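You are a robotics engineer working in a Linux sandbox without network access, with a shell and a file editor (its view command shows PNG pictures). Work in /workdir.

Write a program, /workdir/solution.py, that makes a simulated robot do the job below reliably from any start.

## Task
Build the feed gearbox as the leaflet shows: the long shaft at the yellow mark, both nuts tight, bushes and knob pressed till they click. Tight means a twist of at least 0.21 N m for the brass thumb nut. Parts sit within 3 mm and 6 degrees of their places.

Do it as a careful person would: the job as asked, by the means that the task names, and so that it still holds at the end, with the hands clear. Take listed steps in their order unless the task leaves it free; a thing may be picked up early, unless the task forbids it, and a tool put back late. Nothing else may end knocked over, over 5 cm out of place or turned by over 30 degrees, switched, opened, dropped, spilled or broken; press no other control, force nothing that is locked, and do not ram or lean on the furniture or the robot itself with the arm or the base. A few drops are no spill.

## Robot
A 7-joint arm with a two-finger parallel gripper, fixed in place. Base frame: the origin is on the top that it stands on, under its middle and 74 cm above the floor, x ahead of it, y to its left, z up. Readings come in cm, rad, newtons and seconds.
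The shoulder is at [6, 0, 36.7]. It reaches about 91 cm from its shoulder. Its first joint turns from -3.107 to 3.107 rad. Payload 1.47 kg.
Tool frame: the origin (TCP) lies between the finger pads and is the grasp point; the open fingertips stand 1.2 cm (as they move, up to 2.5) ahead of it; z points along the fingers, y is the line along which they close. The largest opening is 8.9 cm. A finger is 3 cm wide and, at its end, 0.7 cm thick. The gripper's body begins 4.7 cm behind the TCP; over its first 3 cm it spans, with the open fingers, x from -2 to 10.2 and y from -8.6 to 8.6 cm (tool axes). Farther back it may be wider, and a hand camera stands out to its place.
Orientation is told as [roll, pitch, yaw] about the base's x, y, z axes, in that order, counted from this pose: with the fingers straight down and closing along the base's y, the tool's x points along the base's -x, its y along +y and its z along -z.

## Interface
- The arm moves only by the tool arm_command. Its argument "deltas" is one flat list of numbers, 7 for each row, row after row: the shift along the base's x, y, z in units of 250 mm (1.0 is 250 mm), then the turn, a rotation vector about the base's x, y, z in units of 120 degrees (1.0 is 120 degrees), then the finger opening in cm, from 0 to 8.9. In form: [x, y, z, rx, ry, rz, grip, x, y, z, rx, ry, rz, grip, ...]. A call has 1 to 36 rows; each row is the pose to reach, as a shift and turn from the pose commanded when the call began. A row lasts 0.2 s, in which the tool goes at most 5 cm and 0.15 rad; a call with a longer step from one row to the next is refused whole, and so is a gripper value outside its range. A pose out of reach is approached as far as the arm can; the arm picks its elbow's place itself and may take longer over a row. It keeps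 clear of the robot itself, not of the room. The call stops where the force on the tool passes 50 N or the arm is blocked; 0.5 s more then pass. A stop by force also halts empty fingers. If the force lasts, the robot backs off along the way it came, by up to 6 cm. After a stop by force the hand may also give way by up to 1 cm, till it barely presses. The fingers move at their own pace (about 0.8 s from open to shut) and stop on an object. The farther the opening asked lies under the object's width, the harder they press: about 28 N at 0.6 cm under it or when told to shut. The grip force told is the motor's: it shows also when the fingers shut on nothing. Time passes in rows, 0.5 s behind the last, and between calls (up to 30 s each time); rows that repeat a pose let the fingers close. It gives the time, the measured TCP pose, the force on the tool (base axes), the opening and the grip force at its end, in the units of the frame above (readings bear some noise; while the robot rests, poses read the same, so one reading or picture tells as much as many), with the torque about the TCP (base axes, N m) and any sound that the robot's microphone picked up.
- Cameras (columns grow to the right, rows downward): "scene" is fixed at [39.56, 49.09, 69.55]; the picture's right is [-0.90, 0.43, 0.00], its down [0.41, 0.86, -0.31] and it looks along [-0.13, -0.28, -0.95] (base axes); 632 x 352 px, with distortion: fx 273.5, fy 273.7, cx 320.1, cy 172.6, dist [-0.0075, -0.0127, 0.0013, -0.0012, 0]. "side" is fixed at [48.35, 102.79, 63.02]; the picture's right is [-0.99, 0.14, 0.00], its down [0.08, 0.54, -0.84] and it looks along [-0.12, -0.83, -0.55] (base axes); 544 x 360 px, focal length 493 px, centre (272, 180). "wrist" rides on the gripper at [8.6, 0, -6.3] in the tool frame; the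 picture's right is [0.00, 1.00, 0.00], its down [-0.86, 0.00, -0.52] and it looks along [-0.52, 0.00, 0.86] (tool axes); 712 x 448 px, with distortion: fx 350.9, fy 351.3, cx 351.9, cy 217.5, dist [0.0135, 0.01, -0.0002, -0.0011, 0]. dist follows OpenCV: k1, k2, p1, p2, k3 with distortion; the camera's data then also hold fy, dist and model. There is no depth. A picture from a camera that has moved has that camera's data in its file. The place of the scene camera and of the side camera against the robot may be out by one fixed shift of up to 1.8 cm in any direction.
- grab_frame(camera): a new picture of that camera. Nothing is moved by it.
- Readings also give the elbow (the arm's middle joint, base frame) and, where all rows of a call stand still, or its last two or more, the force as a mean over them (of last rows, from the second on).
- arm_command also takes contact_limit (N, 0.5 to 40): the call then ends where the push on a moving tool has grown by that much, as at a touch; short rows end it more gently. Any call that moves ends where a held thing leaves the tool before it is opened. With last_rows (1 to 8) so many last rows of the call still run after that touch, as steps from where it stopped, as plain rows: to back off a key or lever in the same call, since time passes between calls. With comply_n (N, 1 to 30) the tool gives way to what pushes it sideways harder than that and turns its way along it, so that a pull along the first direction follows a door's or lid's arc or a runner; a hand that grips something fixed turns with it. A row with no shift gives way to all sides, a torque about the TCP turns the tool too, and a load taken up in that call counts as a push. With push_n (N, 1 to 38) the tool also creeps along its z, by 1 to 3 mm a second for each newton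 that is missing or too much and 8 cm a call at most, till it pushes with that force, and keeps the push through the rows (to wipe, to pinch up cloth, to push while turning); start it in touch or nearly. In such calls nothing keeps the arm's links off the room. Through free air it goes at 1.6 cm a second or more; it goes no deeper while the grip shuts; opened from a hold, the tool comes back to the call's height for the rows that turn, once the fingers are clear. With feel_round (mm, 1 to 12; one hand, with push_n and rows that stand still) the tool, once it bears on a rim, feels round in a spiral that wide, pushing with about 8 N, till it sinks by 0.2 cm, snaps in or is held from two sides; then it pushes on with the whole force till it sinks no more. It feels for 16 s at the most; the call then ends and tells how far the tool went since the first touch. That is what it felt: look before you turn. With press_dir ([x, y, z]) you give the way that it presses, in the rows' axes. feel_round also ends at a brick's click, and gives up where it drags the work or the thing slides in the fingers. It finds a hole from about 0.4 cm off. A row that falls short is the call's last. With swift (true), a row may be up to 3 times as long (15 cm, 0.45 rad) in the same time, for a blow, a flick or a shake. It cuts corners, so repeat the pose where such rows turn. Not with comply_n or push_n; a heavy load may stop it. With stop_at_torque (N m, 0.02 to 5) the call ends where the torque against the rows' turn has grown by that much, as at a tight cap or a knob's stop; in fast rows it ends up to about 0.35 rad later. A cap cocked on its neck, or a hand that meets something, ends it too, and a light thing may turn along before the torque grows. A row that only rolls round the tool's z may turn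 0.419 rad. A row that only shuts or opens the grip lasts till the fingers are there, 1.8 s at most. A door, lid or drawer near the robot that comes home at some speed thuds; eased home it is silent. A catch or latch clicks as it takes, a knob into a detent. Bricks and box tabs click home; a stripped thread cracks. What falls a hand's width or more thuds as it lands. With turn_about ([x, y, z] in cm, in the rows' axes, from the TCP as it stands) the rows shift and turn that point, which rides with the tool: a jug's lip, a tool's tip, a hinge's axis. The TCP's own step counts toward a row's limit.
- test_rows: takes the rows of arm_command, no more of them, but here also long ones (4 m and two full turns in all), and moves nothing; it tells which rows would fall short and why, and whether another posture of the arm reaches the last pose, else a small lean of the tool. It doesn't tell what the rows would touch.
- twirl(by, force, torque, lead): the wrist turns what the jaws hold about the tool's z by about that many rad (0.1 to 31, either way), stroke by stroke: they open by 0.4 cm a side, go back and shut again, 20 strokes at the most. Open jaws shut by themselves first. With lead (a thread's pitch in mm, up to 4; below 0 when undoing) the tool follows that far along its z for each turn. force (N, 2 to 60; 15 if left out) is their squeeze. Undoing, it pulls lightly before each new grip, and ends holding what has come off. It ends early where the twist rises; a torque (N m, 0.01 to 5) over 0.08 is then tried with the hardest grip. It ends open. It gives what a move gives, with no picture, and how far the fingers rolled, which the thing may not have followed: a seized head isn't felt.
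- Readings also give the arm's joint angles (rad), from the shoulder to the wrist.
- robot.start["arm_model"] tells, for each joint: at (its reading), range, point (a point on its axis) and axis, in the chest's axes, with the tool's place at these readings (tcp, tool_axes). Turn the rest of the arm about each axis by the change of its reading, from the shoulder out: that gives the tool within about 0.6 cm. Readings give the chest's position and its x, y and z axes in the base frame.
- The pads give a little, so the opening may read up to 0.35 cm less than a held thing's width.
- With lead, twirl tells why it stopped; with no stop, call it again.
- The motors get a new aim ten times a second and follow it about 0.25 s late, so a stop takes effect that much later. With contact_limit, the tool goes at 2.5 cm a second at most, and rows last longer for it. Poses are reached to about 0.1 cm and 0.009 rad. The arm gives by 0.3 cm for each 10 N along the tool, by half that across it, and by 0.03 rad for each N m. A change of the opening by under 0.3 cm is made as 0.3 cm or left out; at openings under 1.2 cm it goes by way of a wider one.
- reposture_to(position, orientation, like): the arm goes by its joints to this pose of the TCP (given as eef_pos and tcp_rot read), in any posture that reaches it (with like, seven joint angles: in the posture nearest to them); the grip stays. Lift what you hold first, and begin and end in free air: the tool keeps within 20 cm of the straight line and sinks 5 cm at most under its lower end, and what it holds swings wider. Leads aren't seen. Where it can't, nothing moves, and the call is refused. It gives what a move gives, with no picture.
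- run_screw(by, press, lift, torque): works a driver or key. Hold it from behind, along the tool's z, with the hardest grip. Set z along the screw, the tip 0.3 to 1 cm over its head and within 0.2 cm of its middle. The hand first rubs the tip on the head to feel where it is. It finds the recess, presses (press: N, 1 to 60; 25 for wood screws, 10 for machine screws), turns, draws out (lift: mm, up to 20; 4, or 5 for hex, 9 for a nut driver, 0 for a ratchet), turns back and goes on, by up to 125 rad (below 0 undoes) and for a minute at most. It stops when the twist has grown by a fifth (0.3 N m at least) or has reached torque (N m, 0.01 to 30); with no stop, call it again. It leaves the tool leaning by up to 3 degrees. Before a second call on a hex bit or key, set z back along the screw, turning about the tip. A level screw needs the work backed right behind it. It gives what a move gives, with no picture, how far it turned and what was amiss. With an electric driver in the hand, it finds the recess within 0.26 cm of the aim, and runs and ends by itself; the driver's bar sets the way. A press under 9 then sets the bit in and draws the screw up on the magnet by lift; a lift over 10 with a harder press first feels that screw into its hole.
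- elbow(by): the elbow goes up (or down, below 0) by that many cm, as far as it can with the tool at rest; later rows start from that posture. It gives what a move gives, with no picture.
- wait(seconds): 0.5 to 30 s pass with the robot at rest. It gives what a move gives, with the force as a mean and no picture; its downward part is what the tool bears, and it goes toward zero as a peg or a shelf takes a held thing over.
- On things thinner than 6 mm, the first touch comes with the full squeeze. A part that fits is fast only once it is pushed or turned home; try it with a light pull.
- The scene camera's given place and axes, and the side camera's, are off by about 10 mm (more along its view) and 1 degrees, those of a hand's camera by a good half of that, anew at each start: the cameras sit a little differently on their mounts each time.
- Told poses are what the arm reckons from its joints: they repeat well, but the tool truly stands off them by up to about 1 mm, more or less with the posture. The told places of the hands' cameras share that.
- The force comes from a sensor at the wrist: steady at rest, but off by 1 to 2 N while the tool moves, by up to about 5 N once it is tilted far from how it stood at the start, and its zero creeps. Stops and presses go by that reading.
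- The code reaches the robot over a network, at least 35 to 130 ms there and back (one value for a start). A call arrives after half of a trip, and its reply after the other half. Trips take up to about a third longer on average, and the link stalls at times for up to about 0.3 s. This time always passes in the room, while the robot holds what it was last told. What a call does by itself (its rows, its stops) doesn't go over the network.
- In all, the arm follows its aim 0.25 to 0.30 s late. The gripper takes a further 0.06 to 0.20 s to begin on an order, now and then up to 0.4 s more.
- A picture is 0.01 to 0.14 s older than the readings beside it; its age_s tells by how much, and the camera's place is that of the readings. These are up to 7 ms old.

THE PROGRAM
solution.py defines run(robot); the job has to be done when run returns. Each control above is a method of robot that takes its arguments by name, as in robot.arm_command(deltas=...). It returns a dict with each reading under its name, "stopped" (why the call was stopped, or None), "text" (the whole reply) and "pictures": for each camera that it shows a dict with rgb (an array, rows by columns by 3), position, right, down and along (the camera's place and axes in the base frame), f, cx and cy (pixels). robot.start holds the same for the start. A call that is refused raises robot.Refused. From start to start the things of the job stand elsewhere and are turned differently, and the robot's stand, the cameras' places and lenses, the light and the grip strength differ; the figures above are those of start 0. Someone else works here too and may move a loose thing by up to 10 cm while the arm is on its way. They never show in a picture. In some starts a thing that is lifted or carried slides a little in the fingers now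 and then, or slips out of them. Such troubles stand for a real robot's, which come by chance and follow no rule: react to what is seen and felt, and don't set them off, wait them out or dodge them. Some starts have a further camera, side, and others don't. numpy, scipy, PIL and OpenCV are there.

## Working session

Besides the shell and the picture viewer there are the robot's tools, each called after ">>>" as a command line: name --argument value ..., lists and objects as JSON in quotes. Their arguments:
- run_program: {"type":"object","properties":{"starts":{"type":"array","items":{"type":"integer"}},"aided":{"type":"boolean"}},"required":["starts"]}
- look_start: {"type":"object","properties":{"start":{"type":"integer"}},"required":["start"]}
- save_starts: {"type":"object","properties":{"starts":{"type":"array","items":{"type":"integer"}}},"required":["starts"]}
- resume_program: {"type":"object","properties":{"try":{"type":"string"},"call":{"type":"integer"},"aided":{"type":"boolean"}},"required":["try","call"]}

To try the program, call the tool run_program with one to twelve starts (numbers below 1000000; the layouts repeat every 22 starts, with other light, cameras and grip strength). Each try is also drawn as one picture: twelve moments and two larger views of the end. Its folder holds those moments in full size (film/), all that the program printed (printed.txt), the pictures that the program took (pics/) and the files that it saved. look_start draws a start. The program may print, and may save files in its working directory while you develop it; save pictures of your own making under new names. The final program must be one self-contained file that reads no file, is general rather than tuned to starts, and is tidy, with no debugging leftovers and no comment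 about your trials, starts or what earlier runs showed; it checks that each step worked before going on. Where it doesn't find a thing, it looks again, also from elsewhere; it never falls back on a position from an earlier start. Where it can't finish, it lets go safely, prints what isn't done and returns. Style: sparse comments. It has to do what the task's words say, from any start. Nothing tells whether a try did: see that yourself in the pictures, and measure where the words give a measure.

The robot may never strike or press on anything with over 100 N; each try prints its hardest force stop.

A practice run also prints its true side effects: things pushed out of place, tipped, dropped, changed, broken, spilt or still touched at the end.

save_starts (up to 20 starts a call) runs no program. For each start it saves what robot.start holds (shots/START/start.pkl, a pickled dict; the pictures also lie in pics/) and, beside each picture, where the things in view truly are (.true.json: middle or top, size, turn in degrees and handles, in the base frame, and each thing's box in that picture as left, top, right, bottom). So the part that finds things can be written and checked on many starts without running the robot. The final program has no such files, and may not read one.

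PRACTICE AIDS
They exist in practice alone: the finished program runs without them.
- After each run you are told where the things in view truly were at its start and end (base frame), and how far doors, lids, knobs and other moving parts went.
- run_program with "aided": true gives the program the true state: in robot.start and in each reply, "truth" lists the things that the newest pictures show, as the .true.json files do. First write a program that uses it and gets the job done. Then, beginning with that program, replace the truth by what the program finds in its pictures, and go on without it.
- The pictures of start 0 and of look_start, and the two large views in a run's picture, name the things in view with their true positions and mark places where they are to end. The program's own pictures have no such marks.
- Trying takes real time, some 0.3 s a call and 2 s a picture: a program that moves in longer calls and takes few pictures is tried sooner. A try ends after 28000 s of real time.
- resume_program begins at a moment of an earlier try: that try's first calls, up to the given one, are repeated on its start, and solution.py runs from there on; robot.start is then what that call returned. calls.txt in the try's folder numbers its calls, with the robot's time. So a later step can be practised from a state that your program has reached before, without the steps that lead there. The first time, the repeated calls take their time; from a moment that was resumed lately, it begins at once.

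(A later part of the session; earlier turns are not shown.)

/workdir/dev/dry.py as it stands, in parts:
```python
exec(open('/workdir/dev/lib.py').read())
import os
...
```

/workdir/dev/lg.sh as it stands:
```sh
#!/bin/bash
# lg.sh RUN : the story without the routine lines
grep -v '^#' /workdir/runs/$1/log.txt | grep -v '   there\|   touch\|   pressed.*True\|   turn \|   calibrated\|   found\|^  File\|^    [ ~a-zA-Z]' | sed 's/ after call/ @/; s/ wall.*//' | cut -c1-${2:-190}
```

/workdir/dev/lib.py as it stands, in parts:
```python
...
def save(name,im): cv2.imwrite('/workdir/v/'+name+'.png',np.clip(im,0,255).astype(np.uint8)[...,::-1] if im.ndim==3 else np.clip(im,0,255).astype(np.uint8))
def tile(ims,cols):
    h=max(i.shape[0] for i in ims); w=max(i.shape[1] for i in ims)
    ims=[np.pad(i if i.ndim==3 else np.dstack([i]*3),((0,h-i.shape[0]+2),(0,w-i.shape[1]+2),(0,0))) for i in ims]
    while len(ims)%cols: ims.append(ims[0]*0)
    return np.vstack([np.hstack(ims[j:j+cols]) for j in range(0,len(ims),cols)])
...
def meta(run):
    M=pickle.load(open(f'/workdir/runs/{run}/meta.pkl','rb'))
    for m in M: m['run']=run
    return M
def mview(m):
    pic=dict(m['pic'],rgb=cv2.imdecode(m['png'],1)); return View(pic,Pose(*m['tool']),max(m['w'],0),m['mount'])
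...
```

```bash
cd /workdir && grep -v '^#' runs/019_start31/log.txt | head -42 | cut -c1-600; cat > dev/show.py <<'E'
exec(open('/workdir/dev/lib.py').read())
M=meta(sys.argv[1]); k=float(sys.argv[2]); ims=[]
for i in map(int,sys.argv[3:]):
    im=np.ascontiguousarray(255*(mview(M[i]).rgb/255)**.7); im=cv2.resize(im,None,fx=k,fy=k,interpolation=cv2.INTER_AREA); cv2.putText(im,str(i),(2,16),0,.6,(255,255,0),2); ims.append(im)
save('show',tile(ims,2 if k>.7 else 3))
E
grep -n 'look\|identify' runs/019_start31/log.txt | sed -n '20,50p' | tr '\n' ' '
```

```text
   calibrated [0.738, -0.757, 0.073, -0.013, 0.002, -0.004] [43.72, 25.79, 0.0] 45.15 0.15
   calibrated [0.533, -0.49, 0.096, -0.008, 0.006, -0.004] [43.66, 25.78, 0.0] 45.13 0.18
   found [('washer', [-29.4, -8.1]), ('washer', [-23.9, -8.1]), ('washer', [-18.4, -8.0]), ('long shaft', [23.5, -8.0]), ('short shaft', [18.7, -8.0]), ('short shaft', [28.3, -8.0]), ('large gear', [-28.6, 0.3]), ('bridge', [6.1, 11.4]), ('knob', [-26.5, 12.9]), ('spacer', [20.8, 20.6]), ('thumb nut', [5.2, 18.8]), ('small gear', [20.9, 15.0]), ('thumb nut', [-14.1, 15.8]), ('bush', [6.4, -5.3]), ('spacer', [-5.2, -7.1]), ('bush', [22.6, -15.9]), ('small gear', [-17.1, 10.1]), ('bush', [15.1, -3.9])] missing ['large gear']
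   there large gear 0.43
   there bridge 0.77
   there knob 0.71
   there spacer 0.72
   there thumb nut 0.76
   there small gear 0.43
   there thumb nut 0.76
   there bush 0.79
   there spacer 0.71
   there bush 0.69
   there small gear 0.37
   there bush 0.76
   spots [[-28.7, 0.3, 0.8]] ['large gear']
   identify [-28.65, 0.32, 0.8] [('large gear', 0.64)]
==== step 0 bush after call 77 wall 14:01:09
   locate bush [-0.015, -0.03, 0.0] 0.00 0.81
   plan 3.38
   grasp bush [52.43, 25.89, 4.14] -50.00 0.00 3.50 0.67 2.40
   locate bush [-0.395, 0.345, 0.0] 0.00 0.11
   TROUBLE the bush is not where it was
   there large gear 0.44
   there bridge 0.77
   there knob 0.71
   there spacer 0.73
   there thumb nut 0.76
   there small gear 0.43
   there thumb nut 0.75
   there spacer 0.71
   there bush 0.70
   there small gear 0.36
   there bush 0.76
   spots [[15.1, -3.9, 1.1], [-2.3, -10.2, 1.1], [-2.3, -10.5, 0.6], [22.6, -15.9, 1.1], [-28.6, 0.3, 0.8]] ['bush', 'large gear']
   identify [15.07, -3.94, 1.14] [('bush', 0.8), ('large gear', 0.5)]
   stray bush [57.06, 33.44, 4.0] 180.00 1.73
   identify [-2.28, -10.21, 1.14] [('large gear', 0.46)]
   identify [6.34, -5.35, 1.14] [('large gear', 0.47)]
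   identify [22.64, -15.91, 1.14] [('large gear', 0.28)]
   identify [-28.63, 0.3, 0.8] [('large gear', 0.64)]
   locate bush [-0.085, 0.13, 0.0] 0.00 0.54
65:#62 look 19 68:#65 look 20 84:#68 look 21 87:#71 look 22 90:#74 look 23 93:#77 look 24 94:   identify [-28.65, 0.32, 0.8] [('large gear', 0.64)] 99:#81 look 25 107:#86 look 26 116:#93 look 27 119:#96 look 28 122:#99 look 29 125:#102 look 30 128:#105 look 31 131:#108 look 32 134:#111 look 33 137:#114 look 34 152:#117 look 35 155:#120 look 36 158:#123 look 37 161:#126 look 38 162:   identify [15.07, -3.94, 1.14] [('bush', 0.8), ('large gear', 0.5)] 167:#130 look 39 170:#133 look 40 173:#136 look 41 177:#140 look 42 178:   identify [-2.28, -10.21, 1.14] [('large gear', 0.46)] 182:#144 look 43 185:#147 look 44 188:#150 look 45 191:#153 look 46 
```

```bash
cd /workdir && python dev/show.py 019_start31 1 0 8
```

```text
(no output)
```

View /workdir/v/show.png

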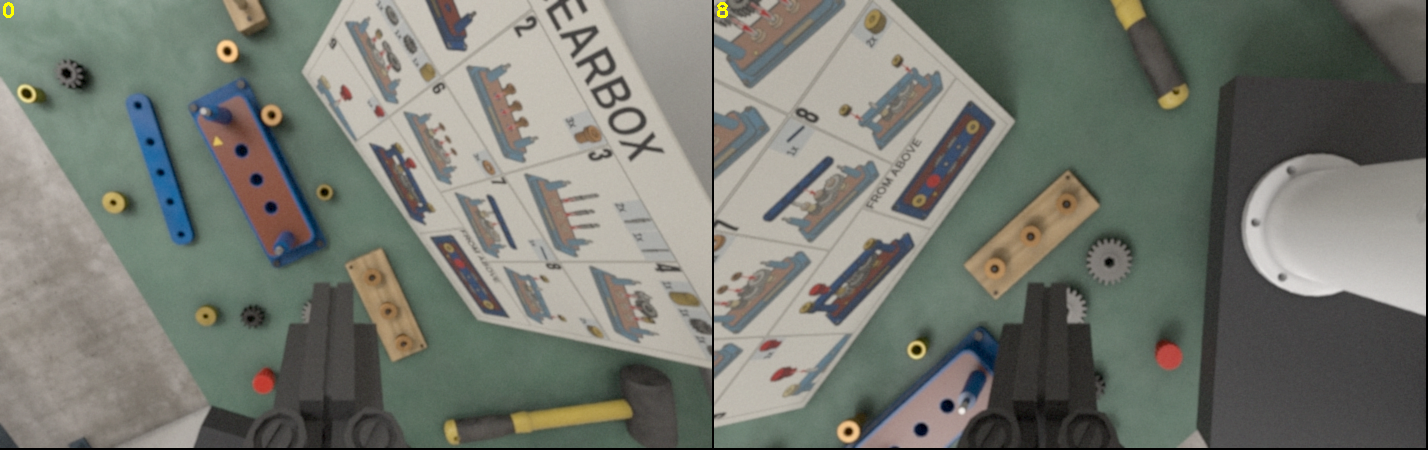

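```bash
cd /workdir && dev/lg.sh 019_start28 150 | grep -v '   locate.*0\.[5-9].$' | tail -n +8 | head -80
```

```text
   grasp bush [47.32, 51.28, 4.14] -130.00 0.00 3.50 0.67 2.40
   hold [-0.039, 0.006, 0.038] -0.56 0.60 0.58
   sink 1.05 1.13 [0.064, -0.023]
==== step 2 bush @ 104
   plan 4.75
   grasp bush [71.52, 44.11, 4.24] -150.00 24.00 3.50 0.61 2.40
   sink 0.00 0.06 [8.02, 11.05]
   parked bush 0.06 0.00 24.12
   identify [8.0, 11.0, 1.14] [('bush', 1.39)]
   stray bush [37.75, 42.77, 0.0] 0.00 -0.00
   plan 1.44
   grasp bush [37.75, 42.79, 4.14] -130.00 0.00 3.50 0.67 2.40
   TROUBLE the bush slipped out of the fingers
   spots [[8.7, 15.5, 0.6]] ['bush']
   identify [8.68, 15.51, 0.6] [('bush', 1.31)]
   stray bush [35.1, 46.43, 2.27] 180.00 0.00
   plan 29.29
   grasp bush [34.24, 45.14, 3.38] -125.35 57.00 2.62 0.70 1.52
   sink 1.42 1.30 [9.16, 11.13]
   parked bush 21.56 96.00 -27.11
   identify [8.0, 11.0, 1.3] [('bush', 1.04)]
   stray bush [38.5, 43.83, 0.73] 75.94 0.00
   plan 6.77
   grasp bush [36.9, 41.36, 3.3] -123.32 40.00 3.50 0.53 2.40
   sink 0.00 -0.05 [7.92, 10.98]
   parked bush 0.76 0.00 -35.95
   identify [8.0, 11.0, 1.14] [('bush', 1.39)]
   stray bush [37.79, 42.71, 0.0] 0.00 0.00
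   plan 1.43
   grasp bush [37.78, 42.72, 4.14] -130.00 0.00 3.50 0.67 2.40
   hold [-0.086, 0.013, 0.041] -0.38 0.59 0.56
   sink 1.05 1.11 [-3.96, -0.01]
==== step 3 long shaft @ 296
   plan 0.09
   grasp long shaft [62.15, 40.29, 6.33] -165.13 0.00 2.20 1.50 1.10
   PRACTICE DROP long shaft [62.24, 40.33, 16.88] 9.47 9.45
   TROUBLE the long shaft slipped out of the fingers
   spots [[23.5, -7.8, 2.8], [19.2, -10.0, 1.5]] ['long shaft']
   identify [23.5, -7.75, 2.8] [('long shaft', 0.52)]
   identify [19.2, -10.02, 1.54] [('long shaft', 0.77)]
   stray long shaft [62.95, 38.79, 2.78] 90.00 2.20
   locate long shaft [0.025, -0.05, 0.0] 0.00 0.47
   plan 8.95
   grasp long shaft [57.2, 33.21, 4.77] -136.26 40.00 1.88 0.56 0.78
   locate long shaft [-0.03, 0.005, 0.0] 0.00 0.47
REFUSED reposture_to it found no way there; nothing moved
REFUSED reposture_to it found no way there; nothing moved
REFUSED reposture_to it found no way there; nothing moved
   hold [-0.377, 0.066, 0.364] -2.42 0.50 0.34
   sink 1.02 3.36 [4.01, -0.02]
   sink 1.02 3.38 [3.92, -0.22]
   sink 1.02 3.34 [4.09, 0.28]
   sink 1.02 3.35 [4.19, -0.02]
   sink 1.02 3.36 [3.82, 0.07]
   sink 1.02 3.36 [3.87, -0.42]
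   sink 1.02 3.32 [4.04, 0.31]
   sink 1.02 3.37 [4.14, -0.22]
   sink 1.02 3.34 [3.89, 0.22]
   sink 1.02 3.36 [3.77, -0.16]
   sink 1.02 3.34 [4.26, 0.22]
   sink 1.02 3.37 [3.85, -0.6]
   sink 1.02 2.20 [4.17, 0.52]
   sink 1.02 2.27 [4.16, 0.55]
   sink 1.02 2.33 [4.14, 0.52]
   sink 1.02 2.34 [4.21, 0.61]
   sink 1.02 2.34 [4.15, 0.61]
   TROUBLE the long shaft does not go into its place
   sink 0.46 0.22 [12.46, 11.71]
   parked long shaft 21.77 84.00 33.88
   identify [8.0, 11.0, 0.93] [('long shaft', 0.9)]
   stray long shaft [40.45, 46.38, 0.58] 90.00 0.00
   spots [[23.5, -7.8, 2.8]] []
   locate long shaft [0.11, 0.045, 0.0] 0.00 0.41
   plan 7.34
   grasp long shaft [37.26, 42.03, 2.71] -126.95 57.00 2.20 0.30 1.10
   locate long shaft [-0.045, -0.02, 0.0] 0.00 0.47
   TROUBLE the long shaft slipped out of the fingers
   spots [[10.5, 10.3, 0.6], [23.5, -7.8, 2.8]] ['long shaft']
   identify [10.51, 10.25, 0.6] [('long shaft', 0.94)]
   stray long shaft [43.16, 47.13, 0.58] 90.00 0.00
```

```bash
cd /workdir && dev/lg.sh 019_start36 150 | grep -v '   locate.*0\.[5-9].$' | tail -n +8 | head -100
```

```text
   grasp bush [53.34, 42.48, 4.14] -140.00 0.00 3.50 0.67 2.40
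   hold [-0.003, 0.062, -0.013] -0.19 0.59 0.45
   sink 1.05 1.12 [0.047, 0.04]
==== step 2 bush @ 103
   plan 4.75
   grasp bush [63.09, 55.05, 4.24] -140.00 24.00 3.50 0.61 2.40
   locate bush [-0.09, 0.225, 0.0] 0.00 0.06
   TROUBLE the bush is not where it was
   spots [[43.5, 14.8, 0.6]] ['bush']
   identify [43.47, 14.82, 0.6] [('bush', 1.26)]
   stray bush [60.34, 62.97, 0.0] 0.00 0.00
   plan 7.13
   grasp bush [59.67, 62.21, 4.06] -130.00 40.00 3.50 0.51 2.40
   sink 0.00 0.01 [18.09, 1.02]
   parked bush 1.45 0.00 39.94
   identify [18.0, 1.0, 1.14] [('bush', 1.3)]
   stray bush [52.21, 35.76, 0.0] 0.00 -0.00
   plan 1.42
   grasp bush [52.23, 35.78, 4.14] -140.00 0.00 3.50 0.67 2.40
   hold [0.062, 0.034, -0.022] -0.38 0.61 0.50
   sink 1.05 1.14 [-3.97, 0.01]
==== step 3 long shaft @ 219
   plan 0.08
   grasp long shaft [62.33, 33.19, 6.33] -165.14 0.00 2.20 1.50 1.10
   PRACTICE DROP long shaft [62.28, 33.19, 16.91] 7.38 11.78
   TROUBLE the long shaft slipped out of the fingers
   spots [[26.6, -0.8, 0.6], [8.0, -4.0, 1.2], [3.8, -1.4, 3.3]] ['long shaft']
   identify [26.57, -0.85, 0.6] [('long shaft', 0.87)]
   stray long shaft [62.83, 36.05, 2.83] 106.57 0.00
   locate long shaft [0.035, 0.04, 0.0] 0.00 0.47
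   plan 24.81
   grasp long shaft [60.51, 38.87, 3.68] 130.22 0.00 2.20 0.77 1.10
   locate long shaft [-0.06, -0.08, 0.0] 0.00 0.37
   sink 1.32 1.27 [22.4, 0.39]
   parked long shaft 21.46 96.00 -10.74
   identify [18.0, 1.0, 0.85] [('long shaft', 0.88)]
   stray long shaft [55.6, 38.32, 0.58] 90.00 0.00
   locate long shaft [0.02, -0.01, 0.0] 0.00 0.46
   plan 23.47
   grasp long shaft [52.6, 36.0, 2.6] -142.58 0.00 2.20 0.51 1.10
   sink 0.59 0.58 [22.5, 0.44]
   parked long shaft 20.13 90.00 -0.00
   identify [18.0, 1.0, 0.59] [('long shaft', 0.91)]
   stray long shaft [55.65, 38.31, 0.58] 90.00 0.00
   locate long shaft [0.045, 0.03, 0.0] 0.00 0.44
   plan 13.22
   grasp long shaft [49.89, 33.9, 3.0] -142.58 32.00 1.88 0.30 0.78
   locate long shaft [0.035, 0.015, 0.0] 0.00 0.46
   TROUBLE the fingers met something beside the long shaft
   spots [[18.3, 0.9, 0.6]] ['long shaft']
   identify [18.28, 0.85, 0.6] [('long shaft', 0.89)]
   stray long shaft [55.64, 38.33, 0.58] 90.00 0.00
   locate long shaft [0.12, 0.055, 0.0] 0.00 0.49
   plan 15.86
   grasp long shaft [49.94, 33.98, 3.0] -142.90 32.00 1.88 0.30 0.78
   locate long shaft [-0.01, -0.065, 0.0] 0.00 0.45
   hold [0.046, -0.025, -0.237] 1.97 0.50 0.44
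   sink 1.02 0.99 [4.01, 0.0]
==== step 4 short shaft @ 422
   plan 0.07
   grasp short shaft [58.94, 29.84, 6.33] -165.05 0.00 2.20 1.50 1.10
   PRACTICE DROP short shaft [58.95, 29.86, 15.9] 9.03 7.49
   TROUBLE the short shaft slipped out of the fingers
   spots [[18.9, -8.0, 2.8], [18.7, 0.6, 0.6], [7.9, -4.0, 1.2], [3.9, -1.7, 3.2]] ['short shaft']
   identify [18.87, -7.97, 2.8] [('short shaft', 0.47)]
   identify [18.74, 0.63, 0.6] [('short shaft', 0.85)]
   stray short shaft [56.0, 35.3, 0.58] 90.00 0.00
   locate short shaft [-0.09, 0.01, 0.0] 0.00 0.38
   plan 23.64
   grasp short shaft [52.17, 36.0, 2.6] 169.57 0.00 2.20 0.51 1.10
   locate short shaft [0.015, 0.015, 0.0] 0.00 0.44
   sink 0.58 0.58 [21.41, 0.49]
   parked short shaft 20.00 90.00 0.06
   identify [18.0, 1.0, 0.58] [('short shaft', 0.85)]
   stray short shaft [54.85, 37.6, 0.58] 90.00 0.00
   locate short shaft [0.2, -0.22, 0.0] 0.00 0.39
   plan 23.47
   grasp short shaft [52.03, 35.07, 2.6] -142.57 0.00 2.20 0.51 1.10
   locate short shaft [-0.155, 0.275, 0.0] 0.00 0.46
   sink 0.60 0.57 [21.39, 0.51]
   parked short shaft 20.16 90.00 -0.17
   identify [18.0, 1.0, 0.6] [('short shaft', 0.84)]
   stray short shaft [54.77, 37.58, 0.58] 90.00 0.00
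   locate short shaft [0.255, -0.175, 0.0] 0.00 0.39
   plan 23.47
   grasp short shaft [52.0, 35.11, 2.6] -142.78 0.00 2.20 0.51 1.10
   locate short shaft [-0.19, 0.255, 0.0] 0.00 0.46
   sink 0.58 0.58 [21.49, 0.53]
   parked short shaft 20.00 90.00 0.00
   identify [18.0, 1.0, 0.58] [('short shaft', 0.87)]
   stray short shaft [54.88, 37.7, 0.58] 90.00 0.00
   locate short shaft [-0.005, 0.015, 0.0] 0.00 0.37
   plan 23.47
   grasp short shaft [51.86, 35.41, 2.6] -142.57 0.00 2.20 0.51 1.10
   locate short shaft [0.045, 0.025, 0.0] 0.00 0.47
   sink 0.61 0.58 [21.41, 0.54]
   parked short shaft 20.23 90.00 0.11
   identify [18.0, 1.0, 0.61] [('short shaft', 0.86)]
   stray short shaft [54.84, 37.67, 0.58] 90.00 0.00
   locate short shaft [0.24, -0.235, 0.0] 0.00 0.40
```

```bash
cd /workdir && dev/lg.sh 019_start28 150 | grep -v '   locate.*0\.[5-9].$' | tail -n +88 | head -70; echo; echo START26; dev/lg.sh 019_start26 150 | grep -v '   locate.*0\.[5-9].$' | sed -n '/step 3/,$p' | head -60
```

```text
   locate long shaft [0.065, 0.025, 0.0] 0.00 0.43
   plan 7.36
   grasp long shaft [39.42, 43.2, 2.71] -133.89 57.00 2.20 0.30 1.10
   locate long shaft [0.11, -0.18, 0.0] 0.00 0.47
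   hold [-0.103, -0.062, 0.159] 1.29 0.65 0.44
   sink 1.02 1.08 [4.03, -0.02]
==== step 4 short shaft @ 586
   plan 0.09
   grasp short shaft [58.74, 36.9, 6.33] -165.13 0.00 2.20 1.50 1.10
   hold [0.088, -0.012, -0.019] -0.17 0.46 0.41
   sink 1.02 1.00 [0.053, -0.031]
==== step 5 short shaft @ 609
   plan 0.66
   grasp short shaft [65.47, 43.69, 6.35] -165.10 8.00 2.20 1.49 1.10
   hold [0.867, 0.041, -0.177] 7.71 0.30 0.21
   sink 1.02 3.78 [-4.03, -0.0]
   sink 1.02 2.85 [-4.15, 0.01]
   sink 1.02 2.85 [-4.37, -0.04]
   sink 1.02 2.95 [-4.14, 0.02]
   sink 1.02 2.98 [-4.13, -0.08]
   sink 1.02 3.17 [-4.11, -0.01]
   sink 1.02 2.91 [-4.4, 0.02]
   sink 1.02 3.02 [-4.14, -0.01]
   sink 1.02 3.10 [-4.4, -0.11]
   sink 1.02 3.23 [-4.11, -0.02]
   sink 1.02 3.12 [-4.31, 0.13]
   sink 1.02 3.24 [-4.08, -0.01]
   sink 1.02 3.14 [-4.65, -0.03]
   sink 1.02 3.15 [-4.12, 0.01]
   sink 1.02 3.14 [-4.65, -0.03]
   sink 1.02 3.15 [-4.08, -0.03]
   TROUBLE the short shaft does not go into its place
   TROUBLE there is no room to put the short shaft down
   TROUBLE there is no room to put the short shaft down
   TROUBLE there is no room to put the short shaft down
   TROUBLE there is no room to put the short shaft down
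   TROUBLE there is no room to put the short shaft down
   TROUBLE there is no room to put the short shaft down
   TROUBLE there is no room to put the short shaft down
   TROUBLE there is no room to put the short shaft down
   TROUBLE there is no room to put the short shaft down
Traceback (most recent call last):
<run_path>.Trouble: the short shaft could not be fitted

START26
==== step 3 long shaft @ 221
   plan 0.09
   grasp long shaft [72.53, -15.54, 6.33] 149.96 0.00 2.20 1.50 1.10
   PRACTICE DROP long shaft [72.52, -15.49, 16.99] 7.23 8.93
   TROUBLE the long shaft slipped out of the fingers
   spots [] ['long shaft']
   identify [23.49, -7.95, 6.65] [('long shaft', 0.4)]
   identify [23.51, -7.96, 5.1] [('long shaft', 0.4)]
   spots [] ['long shaft']
   identify [23.49, -7.95, 6.65] [('long shaft', 0.41)]
   identify [23.51, -7.96, 5.1] [('long shaft', 0.4)]
REFUSED reposture_to it found no way there; nothing moved
   spots [[22.8, -7.9, 2.8], [24.8, -11.0, 0.6], [-0.4, 0.1, 3.1]] ['long shaft']
   identify [22.75, -7.93, 2.8] [('long shaft', 0.4)]
   identify [24.75, -10.96, 0.6] [('long shaft', 0.39)]
   identify [23.49, -7.95, 6.65] [('long shaft', 0.42)]
   identify [23.51, -7.96, 5.1] [('long shaft', 0.38)]
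   identify [-0.4, 0.14, 3.15] [('long shaft', 0.44)]
   spots [[21.2, -8.3, 2.8], [2.2, -0.2, 3.1], [-28.5, -31.0, 0.6], [-48.7, -9.3, 0.6]] ['long shaft']
   identify [21.17, -8.31, 2.8] [('long shaft', 0.37)]
   identify [2.17, -0.24, 3.07] [('long shaft', 0.45)]
   identify [23.49, -7.95, 6.65] [('long shaft', 0.39)]
   identify [23.51, -7.96, 5.1] [('long shaft', 0.37)]
   identify [-28.54, -30.98, 0.6] [('long shaft', 0.13)]
   spots [] ['long shaft']
   identify [23.49, -7.95, 6.65] [('long shaft', 0.38)]
   identify [23.51, -7.96, 5.1] [('long shaft', 0.41)]
REFUSED reposture_to it found no way there; nothing moved
   spots [[24.8, -10.7, 0.6], [-0.4, 0.1, 3.1], [-39.0, 6.5, 6.6], [-39.8, 3.8, 6.6], [-41.8, 5.4, 6.6]] ['long shaft']
   identify [24.83, -10.68, 0.6] [('long shaft', 0.4)]
   identify [-0.41, 0.14, 3.1] [('long shaft', 0.44)]
   identify [23.49, -7.95, 6.65] [('long shaft', 0.41)]
   identify [23.51, -7.96, 5.1] [('long shaft', 0.4)]
   spots [[21.2, -8.3, 2.8], [2.4, -0.2, 3.1], [-28.6, -31.0, 0.6]] ['long shaft']
   identify [21.15, -8.32, 2.8] [('long shaft', 0.38)]
   identify [2.38, -0.25, 3.06] [('long shaft', 0.41)]
   identify [23.49, -7.95, 6.65] [('long shaft', 0.41)]
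   identify [23.51, -7.96, 5.1] [('long shaft', 0.38)]
   identify [-28.56, -30.99, 0.6] [('long shaft', 0.13)]
   spots [] ['long shaft']
   identify [23.49, -7.95, 6.65] [('long shaft', 0.4)]
   identify [23.51, -7.96, 5.1] [('long shaft', 0.39)]
REFUSED reposture_to it found no way there; nothing moved
   spots [[24.8, -11.0, 0.6], [-0.3, 0.2, 3.1], [-41.2, 5.4, 6.6]] ['long shaft']
   identify [24.75, -10.96, 0.6] [('long shaft', 0.4)]
   identify [-0.32, 0.18, 3.14] [('long shaft', 0.43)]
   identify [23.49, -7.95, 6.65] [('long shaft', 0.39)]
   identify [23.51, -7.96, 5.1] [('long shaft', 0.4)]
   spots [[21.1, -8.3, 2.8], [2.3, -0.3, 3.0], [-28.5, -31.0, 0.6], [-36.7, 12.3, 0.6], [-49.0, -9.2, 0.6]] ['long shaft']
   identify [21.13, -8.33, 2.8] [('long shaft', 0.38)]
   identify [2.33, -0.32, 3.04] [('long shaft', 0.43)]
   identify [23.49, -7.95, 6.65] [('long shaft', 0.41)]
   identify [23.51, -7.96, 5.1] [('long shaft', 0.41)]
   identify [-28.54, -30.98, 0.6] [('long shaft', 0.14)]
Traceback (most recent call last):
<run_path>.Trouble: the long shaft could not be fitted
```

```bash
cd /workdir && echo START29; dev/lg.sh 019_start29 150 | grep -v '   locate.*0\.[5-9].$' | grep -v '   hold\|   plan [0-9]\.' | head -120
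```

```text
START29
==== step 0 bush @ 40
   grasp bush [56.64, 30.05, 4.14] -160.00 0.00 3.50 0.67 2.40
   PRACTICE DROP bush [56.6, 29.99, 13.61] 6.97 7.94
   TROUBLE the bush slipped out of the fingers
   spots [[18.5, -3.4, 0.6], [21.5, -0.3, 1.1], [33.5, 3.2, 1.1]] ['bush']
   identify [18.49, -3.45, 0.6] [('bush', 1.2)]
   stray bush [59.06, 36.46, 2.27] 180.00 0.00
   plan 31.02
   grasp bush [58.81, 36.9, 3.47] -60.00 -16.00 2.62 1.24 1.52
   sink 1.82 1.84 [10.97, 17.85]
   parked bush 27.42 108.00 56.01
   identify [12.0, 18.0, 1.47] [('bush', 0.96)]
   stray bush [38.71, 45.58, 0.71] 72.05 0.00
   grasp bush [39.54, 47.59, 3.59] -112.58 -24.00 3.50 0.54 2.40
   sink 0.00 0.12 [-2.02, 14.01]
   parked bush 1.88 0.00 48.05
   identify [-2.0, 14.0, 1.14] [('bush', 1.3)]
   stray bush [32.31, 34.38, 0.0] 0.00 0.00
   grasp bush [32.31, 34.41, 4.14] -130.00 0.00 3.50 0.67 2.40
   sink 1.05 1.12 [4.04, 0.0]
==== step 1 bush @ 201
   grasp bush [59.02, 40.81, 4.14] -140.00 0.00 3.50 0.67 2.40
   sink 1.05 1.14 [0.055, 0.007]
==== step 2 bush @ 232
   grasp bush [64.75, 51.55, 4.24] -140.00 24.00 3.50 0.61 2.40
   sink 0.00 -0.01 [-1.95, 13.98]
   parked bush 0.06 0.00 24.01
   identify [-2.0, 14.0, 1.14] [('bush', 1.32)]
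   stray bush [32.31, 34.27, 0.0] 0.00 -0.00
   grasp bush [32.35, 34.3, 4.14] -130.00 0.00 3.50 0.67 2.40
   sink 1.05 1.10 [-3.96, 0.01]
==== step 3 long shaft @ 296
   grasp long shaft [65.82, 36.78, 6.33] -165.04 0.00 2.20 1.50 1.10
   sink 1.02 0.96 [3.98, 0.03]
==== step 4 short shaft @ 319
   grasp short shaft [62.45, 33.42, 6.33] -165.04 0.00 2.20 1.50 1.10
   sink 1.02 1.01 [0.039, 0.011]
==== step 5 short shaft @ 342
   grasp short shaft [69.06, 40.15, 6.38] -164.95 16.00 2.20 1.47 1.10
   sink 1.02 1.00 [-3.98, 0.03]
==== step 6 small gear @ 365
   locate small gear [-0.03, 0.025, 0.0] -0.23 0.43
   grasp small gear [38.59, 39.01, 2.89] -143.20 0.00 4.47 1.00 3.37
   PRACTICE DROP small gear [38.63, 39.02, 13.29] 5.85 0.55
   TROUBLE the small gear slipped out of the fingers
   spots [[4.3, 12.1, 0.8], [3.9, 12.0, 0.6], [3.4, -1.6, 3.2], [-18.0, 14.2, 0.8], [18.9, -8.0, 2.8], [23.7, -7.9, 2.8], [28.2, -7.9, 2.8]] ['small g
   identify [4.25, 12.14, 0.8] [('small gear', 0.85)]
   stray small gear [38.04, 37.44, 0.0] 0.00 -0.00
   locate small gear [-0.045, 0.03, 0.0] -0.70 0.41
   grasp small gear [38.0, 37.47, 2.89] -124.17 0.00 4.47 1.00 3.37
   sink 4.92 4.64 [3.98, -0.0]
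   sink 3.30 3.30 [3.99, 0.02]
==== step 7 large gear @ 452
   grasp large gear [33.04, 25.31, 2.64] -50.34 0.00 6.50 1.00 5.40
   sink 4.92 4.59 [0.0, -0.005]
   sink 3.30 4.26 [0.043, 0.018]
   sink 3.30 4.30 [-0.035, -0.024]
   sink 3.30 4.26 [0.059, -0.0]
   sink 3.30 4.31 [-0.107, 0.007]
   sink 3.30 4.51 [0.04, -0.012]
   sink 3.30 3.33 [-0.065, -0.023]
==== step 8 spacer @ 498
   grasp spacer [44.66, 17.43, 2.9] -50.00 0.00 3.10 0.70 2.00
   sink 3.30 3.29 [-3.94, 0.0]
==== step 9 spacer @ 521
   grasp spacer [45.31, 54.2, 2.9] -130.00 0.00 3.10 1.23 2.00
   sink 4.90 5.03 [4.04, -0.0]
==== step 10 small gear @ 545
   locate small gear [-0.015, -0.025, 0.0] -0.23 0.42
   grasp small gear [20.77, 23.15, 2.89] -128.44 0.00 4.47 1.00 3.37
   PRACTICE DROP small gear [20.78, 23.18, 13.29] 6.28 11.71
   TROUBLE the small gear slipped out of the fingers
   spots [[-25.8, 15.5, 0.8], [-25.9, 15.5, 0.6], [-3.2, -2.0, 3.2], [3.5, -2.1, 3.3], [18.9, -8.0, 2.8], [23.8, -8.0, 2.8], [28.2, -7.9, 2.8]] ['smal
   identify [-25.8, 15.45, 0.8] [('small gear', 0.67)]
   identify [-18.0, 14.24, 0.78] [('small gear', 0.08)]
   identify [-3.23, -1.97, 3.23] [('small gear', 0.64)]
   identify [3.45, -2.13, 3.33] [('small gear', 0.62)]
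   identify [18.93, -7.96, 2.8] [('small gear', 0.65)]
   identify [23.81, -7.99, 2.8] [('small gear', 0.71)]
   stray small gear [67.14, 35.83, 3.2] 90.00 1.50
   locate small gear [-0.533, 0.417, 0.0] 5.86 0.48
   plan 14.89
   grasp small gear [66.5, 36.34, 5.12] -42.08 -16.00 4.47 0.55 3.37
   locate small gear [-0.406, 0.195, 0.0] 12.42 0.11
   TROUBLE the small gear is not where it was
   spots [[23.8, -8.0, 2.8], [28.2, -7.9, 2.8], [18.9, -8.0, 2.8], [3.7, -2.1, 3.3], [-3.4, -1.9, 3.2], [-25.8, 15.5, 0.8], [-26.0, 15.5, 0.6]] ['smal
   identify [23.81, -7.97, 2.8] [('small gear', 0.71)]
   stray small gear [67.38, 36.05, 3.32] 90.00 1.62
   locate small gear [-0.533, 0.417, 0.0] 5.86 0.48
   plan 15.00
   grasp small gear [66.56, 36.73, 5.43] -42.32 -37.00 4.47 0.46 3.37
   locate small gear [-0.157, 0.242, 0.0] -6.33 0.09
   TROUBLE the small gear is not where it was
   spots [[23.8, -8.0, 2.8], [28.2, -7.9, 2.8], [18.9, -8.0, 2.8], [3.6, -2.1, 3.3], [-3.3, -1.9, 3.3], [-25.8, 15.5, 0.8], [-26.0, 15.4, 0.6]] ['smal
   identify [23.81, -7.99, 2.8] [('small gear', 0.71)]
   stray small gear [67.2, 35.86, 3.17] 90.00 1.47
   locate small gear [-0.55, 0.398, 0.0] 7.73 0.45
   plan 18.04
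   grasp small gear [66.54, 36.35, 5.09] -40.37 -16.00 4.47 0.55 3.37
   locate small gear [-0.335, 0.232, 0.0] 1.17 0.11
   TROUBLE the small gear is not where it was
   spots [[23.8, -8.0, 2.8], [28.2, -7.9, 2.8], [18.9, -8.0, 2.8], [3.4, -2.1, 3.3], [-3.5, -1.8, 3.2], [-25.8, 15.4, 0.8], [-25.9, 15.4, 0.6]] ['smal
   identify [23.81, -7.99, 2.8] [('small gear', 0.69)]
   stray small gear [67.56, 36.17, 3.17] 90.00 1.47
   locate small gear [-0.586, 0.359, 0.0] 11.48 0.42
   plan 20.47
   grasp small gear [66.81, 36.91, 5.28] -48.04 -37.00 4.47 0.46 3.37
   locate small gear [-0.287, -0.031, 0.0] -10.78 0.10
   TROUBLE the small gear is not where it was
   spots [[28.2, -7.9, 2.8], [18.9, -8.0, 2.8], [3.4, -2.2, 3.3], [-3.3, -1.9, 3.3], [-25.8, 15.4, 0.8], [-26.0, 15.5, 0.6]] ['small gear']
   identify [28.25, -7.88, 2.8] [('small gear', 0.77)]
   stray small gear [70.17, 38.69, 1.72] 90.00 0.00
   locate small gear [-0.576, 0.351, 0.0] 11.48 0.42
   plan inf
   plan inf
   TROUBLE the small gear lies where the fingers cannot get at it
   spots [[28.2, -7.9, 2.8], [23.8, -8.0, 2.8], [18.9, -8.0, 2.8], [3.4, -2.2, 3.3], [-3.3, -1.9, 3.3], [-25.8, 15.4, 0.8], [-26.0, 15.5, 0.6]] ['smal
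   identify [28.25, -7.88, 2.8] [('small gear', 0.77)]
   stray small gear [70.21, 38.73, 1.72] 90.00 0.00
   locate small gear [-0.588, 0.331, 0.0] 13.12 0.41
```

```bash
cd /workdir && wc -l src/*.py && cat src/a_base.py src/b_view.py
```

```text
  108 src/a_base.py
  193 src/b_view.py
  326 src/c_parts.py
  253 src/d_bench.py
  117 src/e_arm.py
  384 src/f_hand.py
  331 src/g_job.py
 1712 total
"""Builds the feed gearbox. Lengths are in cm, angles in rad, forces in N."""
import heapq
import math
from collections import Counter, namedtuple
from contextlib import suppress
from dataclasses import dataclass
from functools import cached_property, lru_cache, partial
from itertools import combinations, cycle, product

import cv2
import numpy as np
from scipy import ndimage
from scipy.optimize import least_squares, minimize
from scipy.spatial.distance import cdist
from scipy.spatial.transform import Rotation


class Trouble(Exception):
    """A step went wrong in a way that a fresh look and another try may mend."""


PI = math.pi
DEG = PI / 180
UP = np.array([0.0, 0.0, 1.0])
TOOL_DOWN = np.diag([-1.0, 1.0, -1.0])
CAMERA_IN_TOOL = np.array([8.6, 0.0, -6.3])
SHOULDER = np.array([6.0, 0.0, 36.7])

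# The housing's own axes: x along the bores towards the yellow mark, z up from the bench.
PLATE_Z, PLATE_X, PLATE_Y = 2.6, 10.0, 3.2
BORE_RADIUS = 0.965
A, B, C = 4.0, 0.0, -4.0
STUDS = (8.5, -8.5)


def rot(vector):
    return Rotation.from_rotvec(vector).as_matrix()


def rotvec(matrix):
    return Rotation.from_matrix(matrix).as_rotvec()


def yawed(angle):
    c, s = math.cos(angle), math.sin(angle)
    return np.array([[c, -s, 0], [s, c, 0], [0, 0, 1.0]])


def tool_axes(heading, tilt=0.0):
    """The camera lies behind the heading; a positive tilt points the fingers to its side."""
    c, s = math.cos(tilt), math.sin(tilt)
    return yawed(heading) @ np.array([[c, 0, s], [0, 1, 0], [-s, 0, c]]) @ TOOL_DOWN


def turned_to(R, axis):
    """The axes R, turned the shortest way till their z lies along an axis."""
    return Rotation.align_vectors([axis], [R[:, 2]])[0].as_matrix() @ R


def wrap(angle, period=2 * PI):
    return (angle + period / 2) % period - period / 2


def azimuth(p):
    return math.atan2(p[1] - SHOULDER[1], p[0] - SHOULDER[0])


def norm(v):
    return np.linalg.norm(v, axis=-1)


def circle(count):
    a = np.arange(count) * 2 * PI / count
    return np.c_[np.cos(a), np.sin(a), 0 * a]


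class Pose(namedtuple('Pose', 'p R')):
    def __call__(self, *local):
        return np.asarray(local[0] if len(local) == 1 else local, float) @ self.R.T + self.p

    def __matmul__(self, other):
        return Pose(self(other.p), self.R @ other.R)

    def local(self, points):
        return (np.asarray(points, float) - self.p) @ self.R

    def inverse(self):
        return Pose(-self.p @ self.R, self.R.T)

    def moved(self, shift):
        return Pose(self.p + shift, self.R)

    def at_height(self, z):
        return Pose(np.r_[self.p[:2], z], self.R)

    @property
    def lean(self):
        return math.acos(min(1, abs(self.R[2, 2])))

    @property
    def yaw(self):
        return math.atan2(-self.R[0, 1], self.R[1, 1])


def upright(x, y, z=0.0, yaw=0.0):
    return Pose(np.array([x, y, z], float), yawed(yaw))


# Colours as (red - green, green - blue) over the brightest channel.
MAT, GREY, BRASS, WOOD, COPPER, RUST, RED, BLUE = range(8)
CHROMA = {MAT: [(-0.18, 0.18), (-0.11, 0.14)], GREY: [(0.055, 0.09), (-0.02, 0.0)],
          BRASS: [(0.145, 0.37), (0.02, 0.45), (0.03, 0.3)], WOOD: [(0.19, 0.26)],
          COPPER: [(0.3, 0.3), (0.3, 0.44)], RUST: [(0.47, 0.155), (0.32, 0.09)],
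          RED: [(0.72, 0.05), (0.56, 0.03)], BLUE: [(-0.35, -0.38), (-0.08, -0.17)]}


def fingertip(opening):
    """How far the fingertips stand ahead of the TCP."""
    return math.sqrt(5.5 ** 2 - (opening / 2 - 0.9035) ** 2) - 2.954


class View:
    """A picture of the hand camera; `mount` corrects the camera's told place and axes."""

    def __init__(self, picture, tool, opening, mount):
        self.rgb = picture['rgb'].astype(np.float32)
        u, _, vt = np.linalg.svd(np.array([picture[k] for k in ('right', 'down', 'along')], float).T)
        self.told = Pose(np.array(picture['position'], float), u @ vt)
        self.focal = np.array([picture['f'], picture.get('fy', picture['f'])])
        self.centre = np.array([picture['cx'], picture['cy']])
        self.dist = np.array(picture.get('dist', [0.0] * 5), float)
        self.tool, self.opening = tool, opening
        self.correct(mount)

    def correct(self, mount):
        self.camera = self.told @ Pose(mount[:3], rot(mount[3:6]))

    def project(self, points):
        q = self.camera.local(points)
        depth = np.maximum(q[..., 2], 1e-3)
        x, y = np.clip(q[..., 0] / depth, -1.6, 1.6), np.clip(q[..., 1] / depth, -1.6, 1.6)
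        k1, k2, p1, p2, k3 = self.dist
        r = x * x + y * y
        gain = 1 + r * (k1 + r * (k2 + r * k3))
        return np.stack([x * gain + 2 * p1 * x * y + p2 * (r + 2 * x * x),
                         y * gain + p1 * (r + 2 * y * y) + 2 * p2 * x * y], -1) * self.focal + self.centre

    def rays(self, pixels):
        matrix = np.array([[self.focal[0], 0, self.centre[0]], [0, self.focal[1], self.centre[1]], [0, 0, 1]])
        xy = cv2.undistortPoints(np.array(pixels, float).reshape(-1, 1, 2), matrix, self.dist)[:, 0]
        return np.c_[xy, np.ones(len(xy))] @ self.camera.R.T

    def on_level(self, pixels, z):
        rays = self.rays(pixels)
        return self.camera.p + rays * ((z - self.camera.p[2]) / np.minimum(rays[:, 2], -1e-3))[:, None]

    def sample(self, image, pixels):
        flat = pixels.reshape(-1, 2).astype(np.float32)
        flat = np.pad(flat, ((0, -len(flat) % 256), (0, 0))).reshape(-1, 256, 2)
        values = cv2.remap(image, flat, None, cv2.INTER_LINEAR)
        return values.reshape(-1, *image.shape[2:])[:pixels[..., 0].size].reshape(pixels.shape[:-1] + image.shape[2:])

    def inside(self, pixels, margin=3):
        height, width = self.rgb.shape[:2]
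        return ((pixels > margin) & (pixels < [width - 1 - margin, height - 1 - margin])).all(-1)

    def sees(self, points):
        """Which points are in the picture and not behind a finger."""
        eye, target = self.tool.local(self.camera.p), self.tool.local(points)
        free = self.inside(self.project(points))
        for x in (1.7, 0, -1.7):
            share = (x - eye[0]) / np.minimum(target[..., 0] - eye[0], -1e-3)
            side = abs(eye[1] + share * (target[..., 1] - eye[1])) - self.opening / 2
            depth = fingertip(self.opening) - eye[2] - share * (target[..., 2] - eye[2])
            thickness = np.interp(depth, [0, 1, 4, 6], [1.1, 1.6, 2.4, 6])
            free &= ~((share < 1) & (depth > -0.2) & (side > -0.15) & (side < thickness))
        return free

    def chroma(self, blur):
        rgb = cv2.GaussianBlur(self.rgb, (0, 0), blur)
        top = rgb.max(2) + 10
        return (rgb[..., 0] - rgb[..., 1]) / top, (rgb[..., 1] - rgb[..., 2]) / top, top

    @cached_property
    def colours(self):
        """Each pixel's share in each colour class."""
        a, b, top = self.chroma(0.6)
        far = np.dstack([np.min([np.hypot(a - u, b - v) for u, v in CHROMA[c]], 0) for c in sorted(CHROMA)])
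        shares = np.exp((far.min(2, keepdims=True) - far) / 0.03)
        shares /= shares.sum(2, keepdims=True)
        glare = (top > 250) & (b > 0.12)
        shares[glare] = [0.5 * (c in (BRASS, COPPER)) for c in sorted(CHROMA)]
        light = np.clip((top / cv2.dilate(top, np.ones((9, 9))) - 0.45) / 0.25, 0, 1)[..., None]
        metal = shares[..., [BRASS, WOOD, COPPER]]
        shares[..., [BRASS, WOOD, COPPER]] = metal * light
        shares[..., GREY] += (metal * (1 - light)).sum(2)
        height, width = top.shape
        pixels = np.mgrid[2:width:4, 2:height:4].T
        free = self.sees((self.camera.p + 50 * self.rays(pixels)).reshape(*pixels.shape[:2], 3))
        return (shares * cv2.resize(np.float32(free), (width, height))[..., None]).astype(np.float32)

    @cached_property
    def slopes(self):
        level = cv2.GaussianBlur(np.sqrt(self.rgb + 10), (0, 0), 0.8)
        return [cv2.Sobel(level, cv2.CV_32F, *order, scale=1 / 8) for order in ((1, 0), (0, 1))]

    def changes(self, before):
        """Which pixels show something new, compared with an earlier view from the same place, and which can tell."""
        height, width = self.rgb.shape[:2]
        pixels = before.project(self.on_level(np.mgrid[:width, :height].T, 1.0)).reshape(height, width, 2)
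        now, then = np.dstack(self.chroma(1)[:2]), before.sample(np.dstack(before.chroma(1)[:2]), pixels)
        excess = norm(now - np.clip(now, cv2.erode(then, None), cv2.dilate(then, None)))
        seen = before.sample(before.colours.sum(2), pixels) * self.colours.sum(2) > 0.99
        return np.clip(excess / 0.04 - 0.5, 0, 1) * (1 - self.colours[..., MAT]), np.float32(seen)

    def normals(self, points, tangents, outward):
        pixels = self.project(points)
        along = self.project(points + 0.01 * tangents) - pixels
        across = np.c_[along[:, 1], -along[:, 0]] / np.maximum(norm(along), 1e-9)[:, None]
        side = ((self.project(points + 0.01 * outward) - pixels) * across).sum(1)
        return pixels, across * np.where(side < 0, -1, 1)[:, None]


def peak(profiles, steps):
    """Where each row peaks, between its samples."""
    k = profiles[:, 1:-1].argmax(1) + 1
    a, b, c = (profiles[np.arange(len(k)), k + i] for i in (-1, 0, 1))
    shift = np.clip(0.5 * (a - c) / np.minimum(a - 2 * b + c, -1e-6), -1, 1)
    return steps[k] + (steps[1] - steps[0]) * shift, b


def blobs(mask, least):
    count, labels, stats, _ = cv2.connectedComponentsWithStats(mask.astype(np.uint8))
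    return [np.argwhere(labels == i)[:, ::-1].astype(float) for i in range(1, count) if stats[i, 4] >= least]


def oblong(points):
    """The middle, the direction of the long side and both sides of the smallest enclosing rectangle."""
    middle, (a, b), angle = cv2.minAreaRect(points[:, :2].astype(np.float32))
    return np.array(middle, float), angle * DEG + (PI / 2 if b > a else 0), max(a, b), min(a, b)


def find_housing(view):
    r, g, b = cv2.GaussianBlur(view.rgb, (0, 0), 0.8).transpose(2, 0, 1)
    red = (r > 1.14 * g + 4) & (r > b + 10) & (g - b < 0.6 * (r - g))
    yellow = (g > 1.25 * b + 10) & (r > g) & (g > 0.65 * r)
    for blob in blobs(ndimage.binary_opening(red), 600):
        middle, yaw, length, width = oblong(view.on_level(blob, PLATE_Z))
        if abs(length / (2 * PLATE_X) - 1) > 0.12 or abs(width / (2 * PLATE_Y) - 1) > 0.15:
            continue
        patch = np.stack(np.meshgrid(np.linspace(5.2, 7.2, 21), np.linspace(-2.8, 2.8, 57), PLATE_Z), -1)
        poses = [upright(*middle, 0, yaw + turn) for turn in (0, PI)]
        marks = [view.sample(yellow.astype(np.float32), view.project(pose(patch))).sum() for pose in poses]
        if max(marks) > 15 + 2 * min(marks):
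            return poses[int(np.argmax(marks))]
    return None


def plate_edges():
    points, outward = [], []
    for x in (A, B, C):
        points.append(circle(24) * BORE_RADIUS + [x, 0, PLATE_Z])
        outward.append(-circle(24))
    for side in (-1, 1):
        points += [[(x, side * PLATE_Y, PLATE_Z) for x in np.linspace(-8.8, 8.8, 30)],
                   [(side * PLATE_X, y, PLATE_Z) for y in np.linspace(-2.1, 2.1, 12)]]
        outward += [[(0, side, 0)] * 30, [(side, 0, 0)] * 12]
    return np.vstack(points), np.vstack(outward)


def measure_plate(view, housing, reach):
    """Finds the red-to-blue edges near where they should be."""
    points, outward = plate_edges()
    outward = outward @ housing.R.T
    pixels, across = view.normals(housing(points), np.cross(UP, outward), outward)
    steps = np.arange(-reach - 1.5, reach + 1.51, 0.25)
    profiles = view.sample(view.rgb[..., 0] - view.rgb[..., 2], pixels[:, None] + across[:, None] * steps[:, None])
    shift, strength = peak(-ndimage.gaussian_filter1d(profiles, 3, axis=1, order=1), steps)
    good = (profiles[:, 0] > 15) & (profiles.min(1) < -8) & (abs(shift) < reach) & view.inside(pixels, 6)
    return points[good], (pixels + across * shift[:, None])[good], across[good]


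def calibrate(views, guesses):
    """Fits the camera's mount and the housing's pose to the plate's edges in several views."""
    x = np.r_[np.zeros(6), np.mean([g.p[:2] for g in guesses], 0), guesses[0].yaw]
    for reach in (6, 4, 2.5, 2):
        edges = [measure_plate(view, guess, reach) for view, guess in zip(views, guesses)]

        def misfit(x):
            housing, out = upright(x[6], x[7], 0, x[8]), [x[:3] / 3, x[3:6] / 0.05]
            for view, (points, pixels, across) in zip(views, edges):
                view.correct(x)
                out.append(((view.project(housing(points)) - pixels) * across).sum(1))
            return np.concatenate(out)

        x = least_squares(misfit, x, x_scale='jac').x if reach == 6 else x
        x = least_squares(misfit, x, loss='soft_l1', f_scale=0.3, x_scale='jac').x
        guesses = [upright(x[6], x[7], 0, x[8])] * len(views)
    return x[:6], guesses[0], float(np.median(abs(misfit(x))))
```

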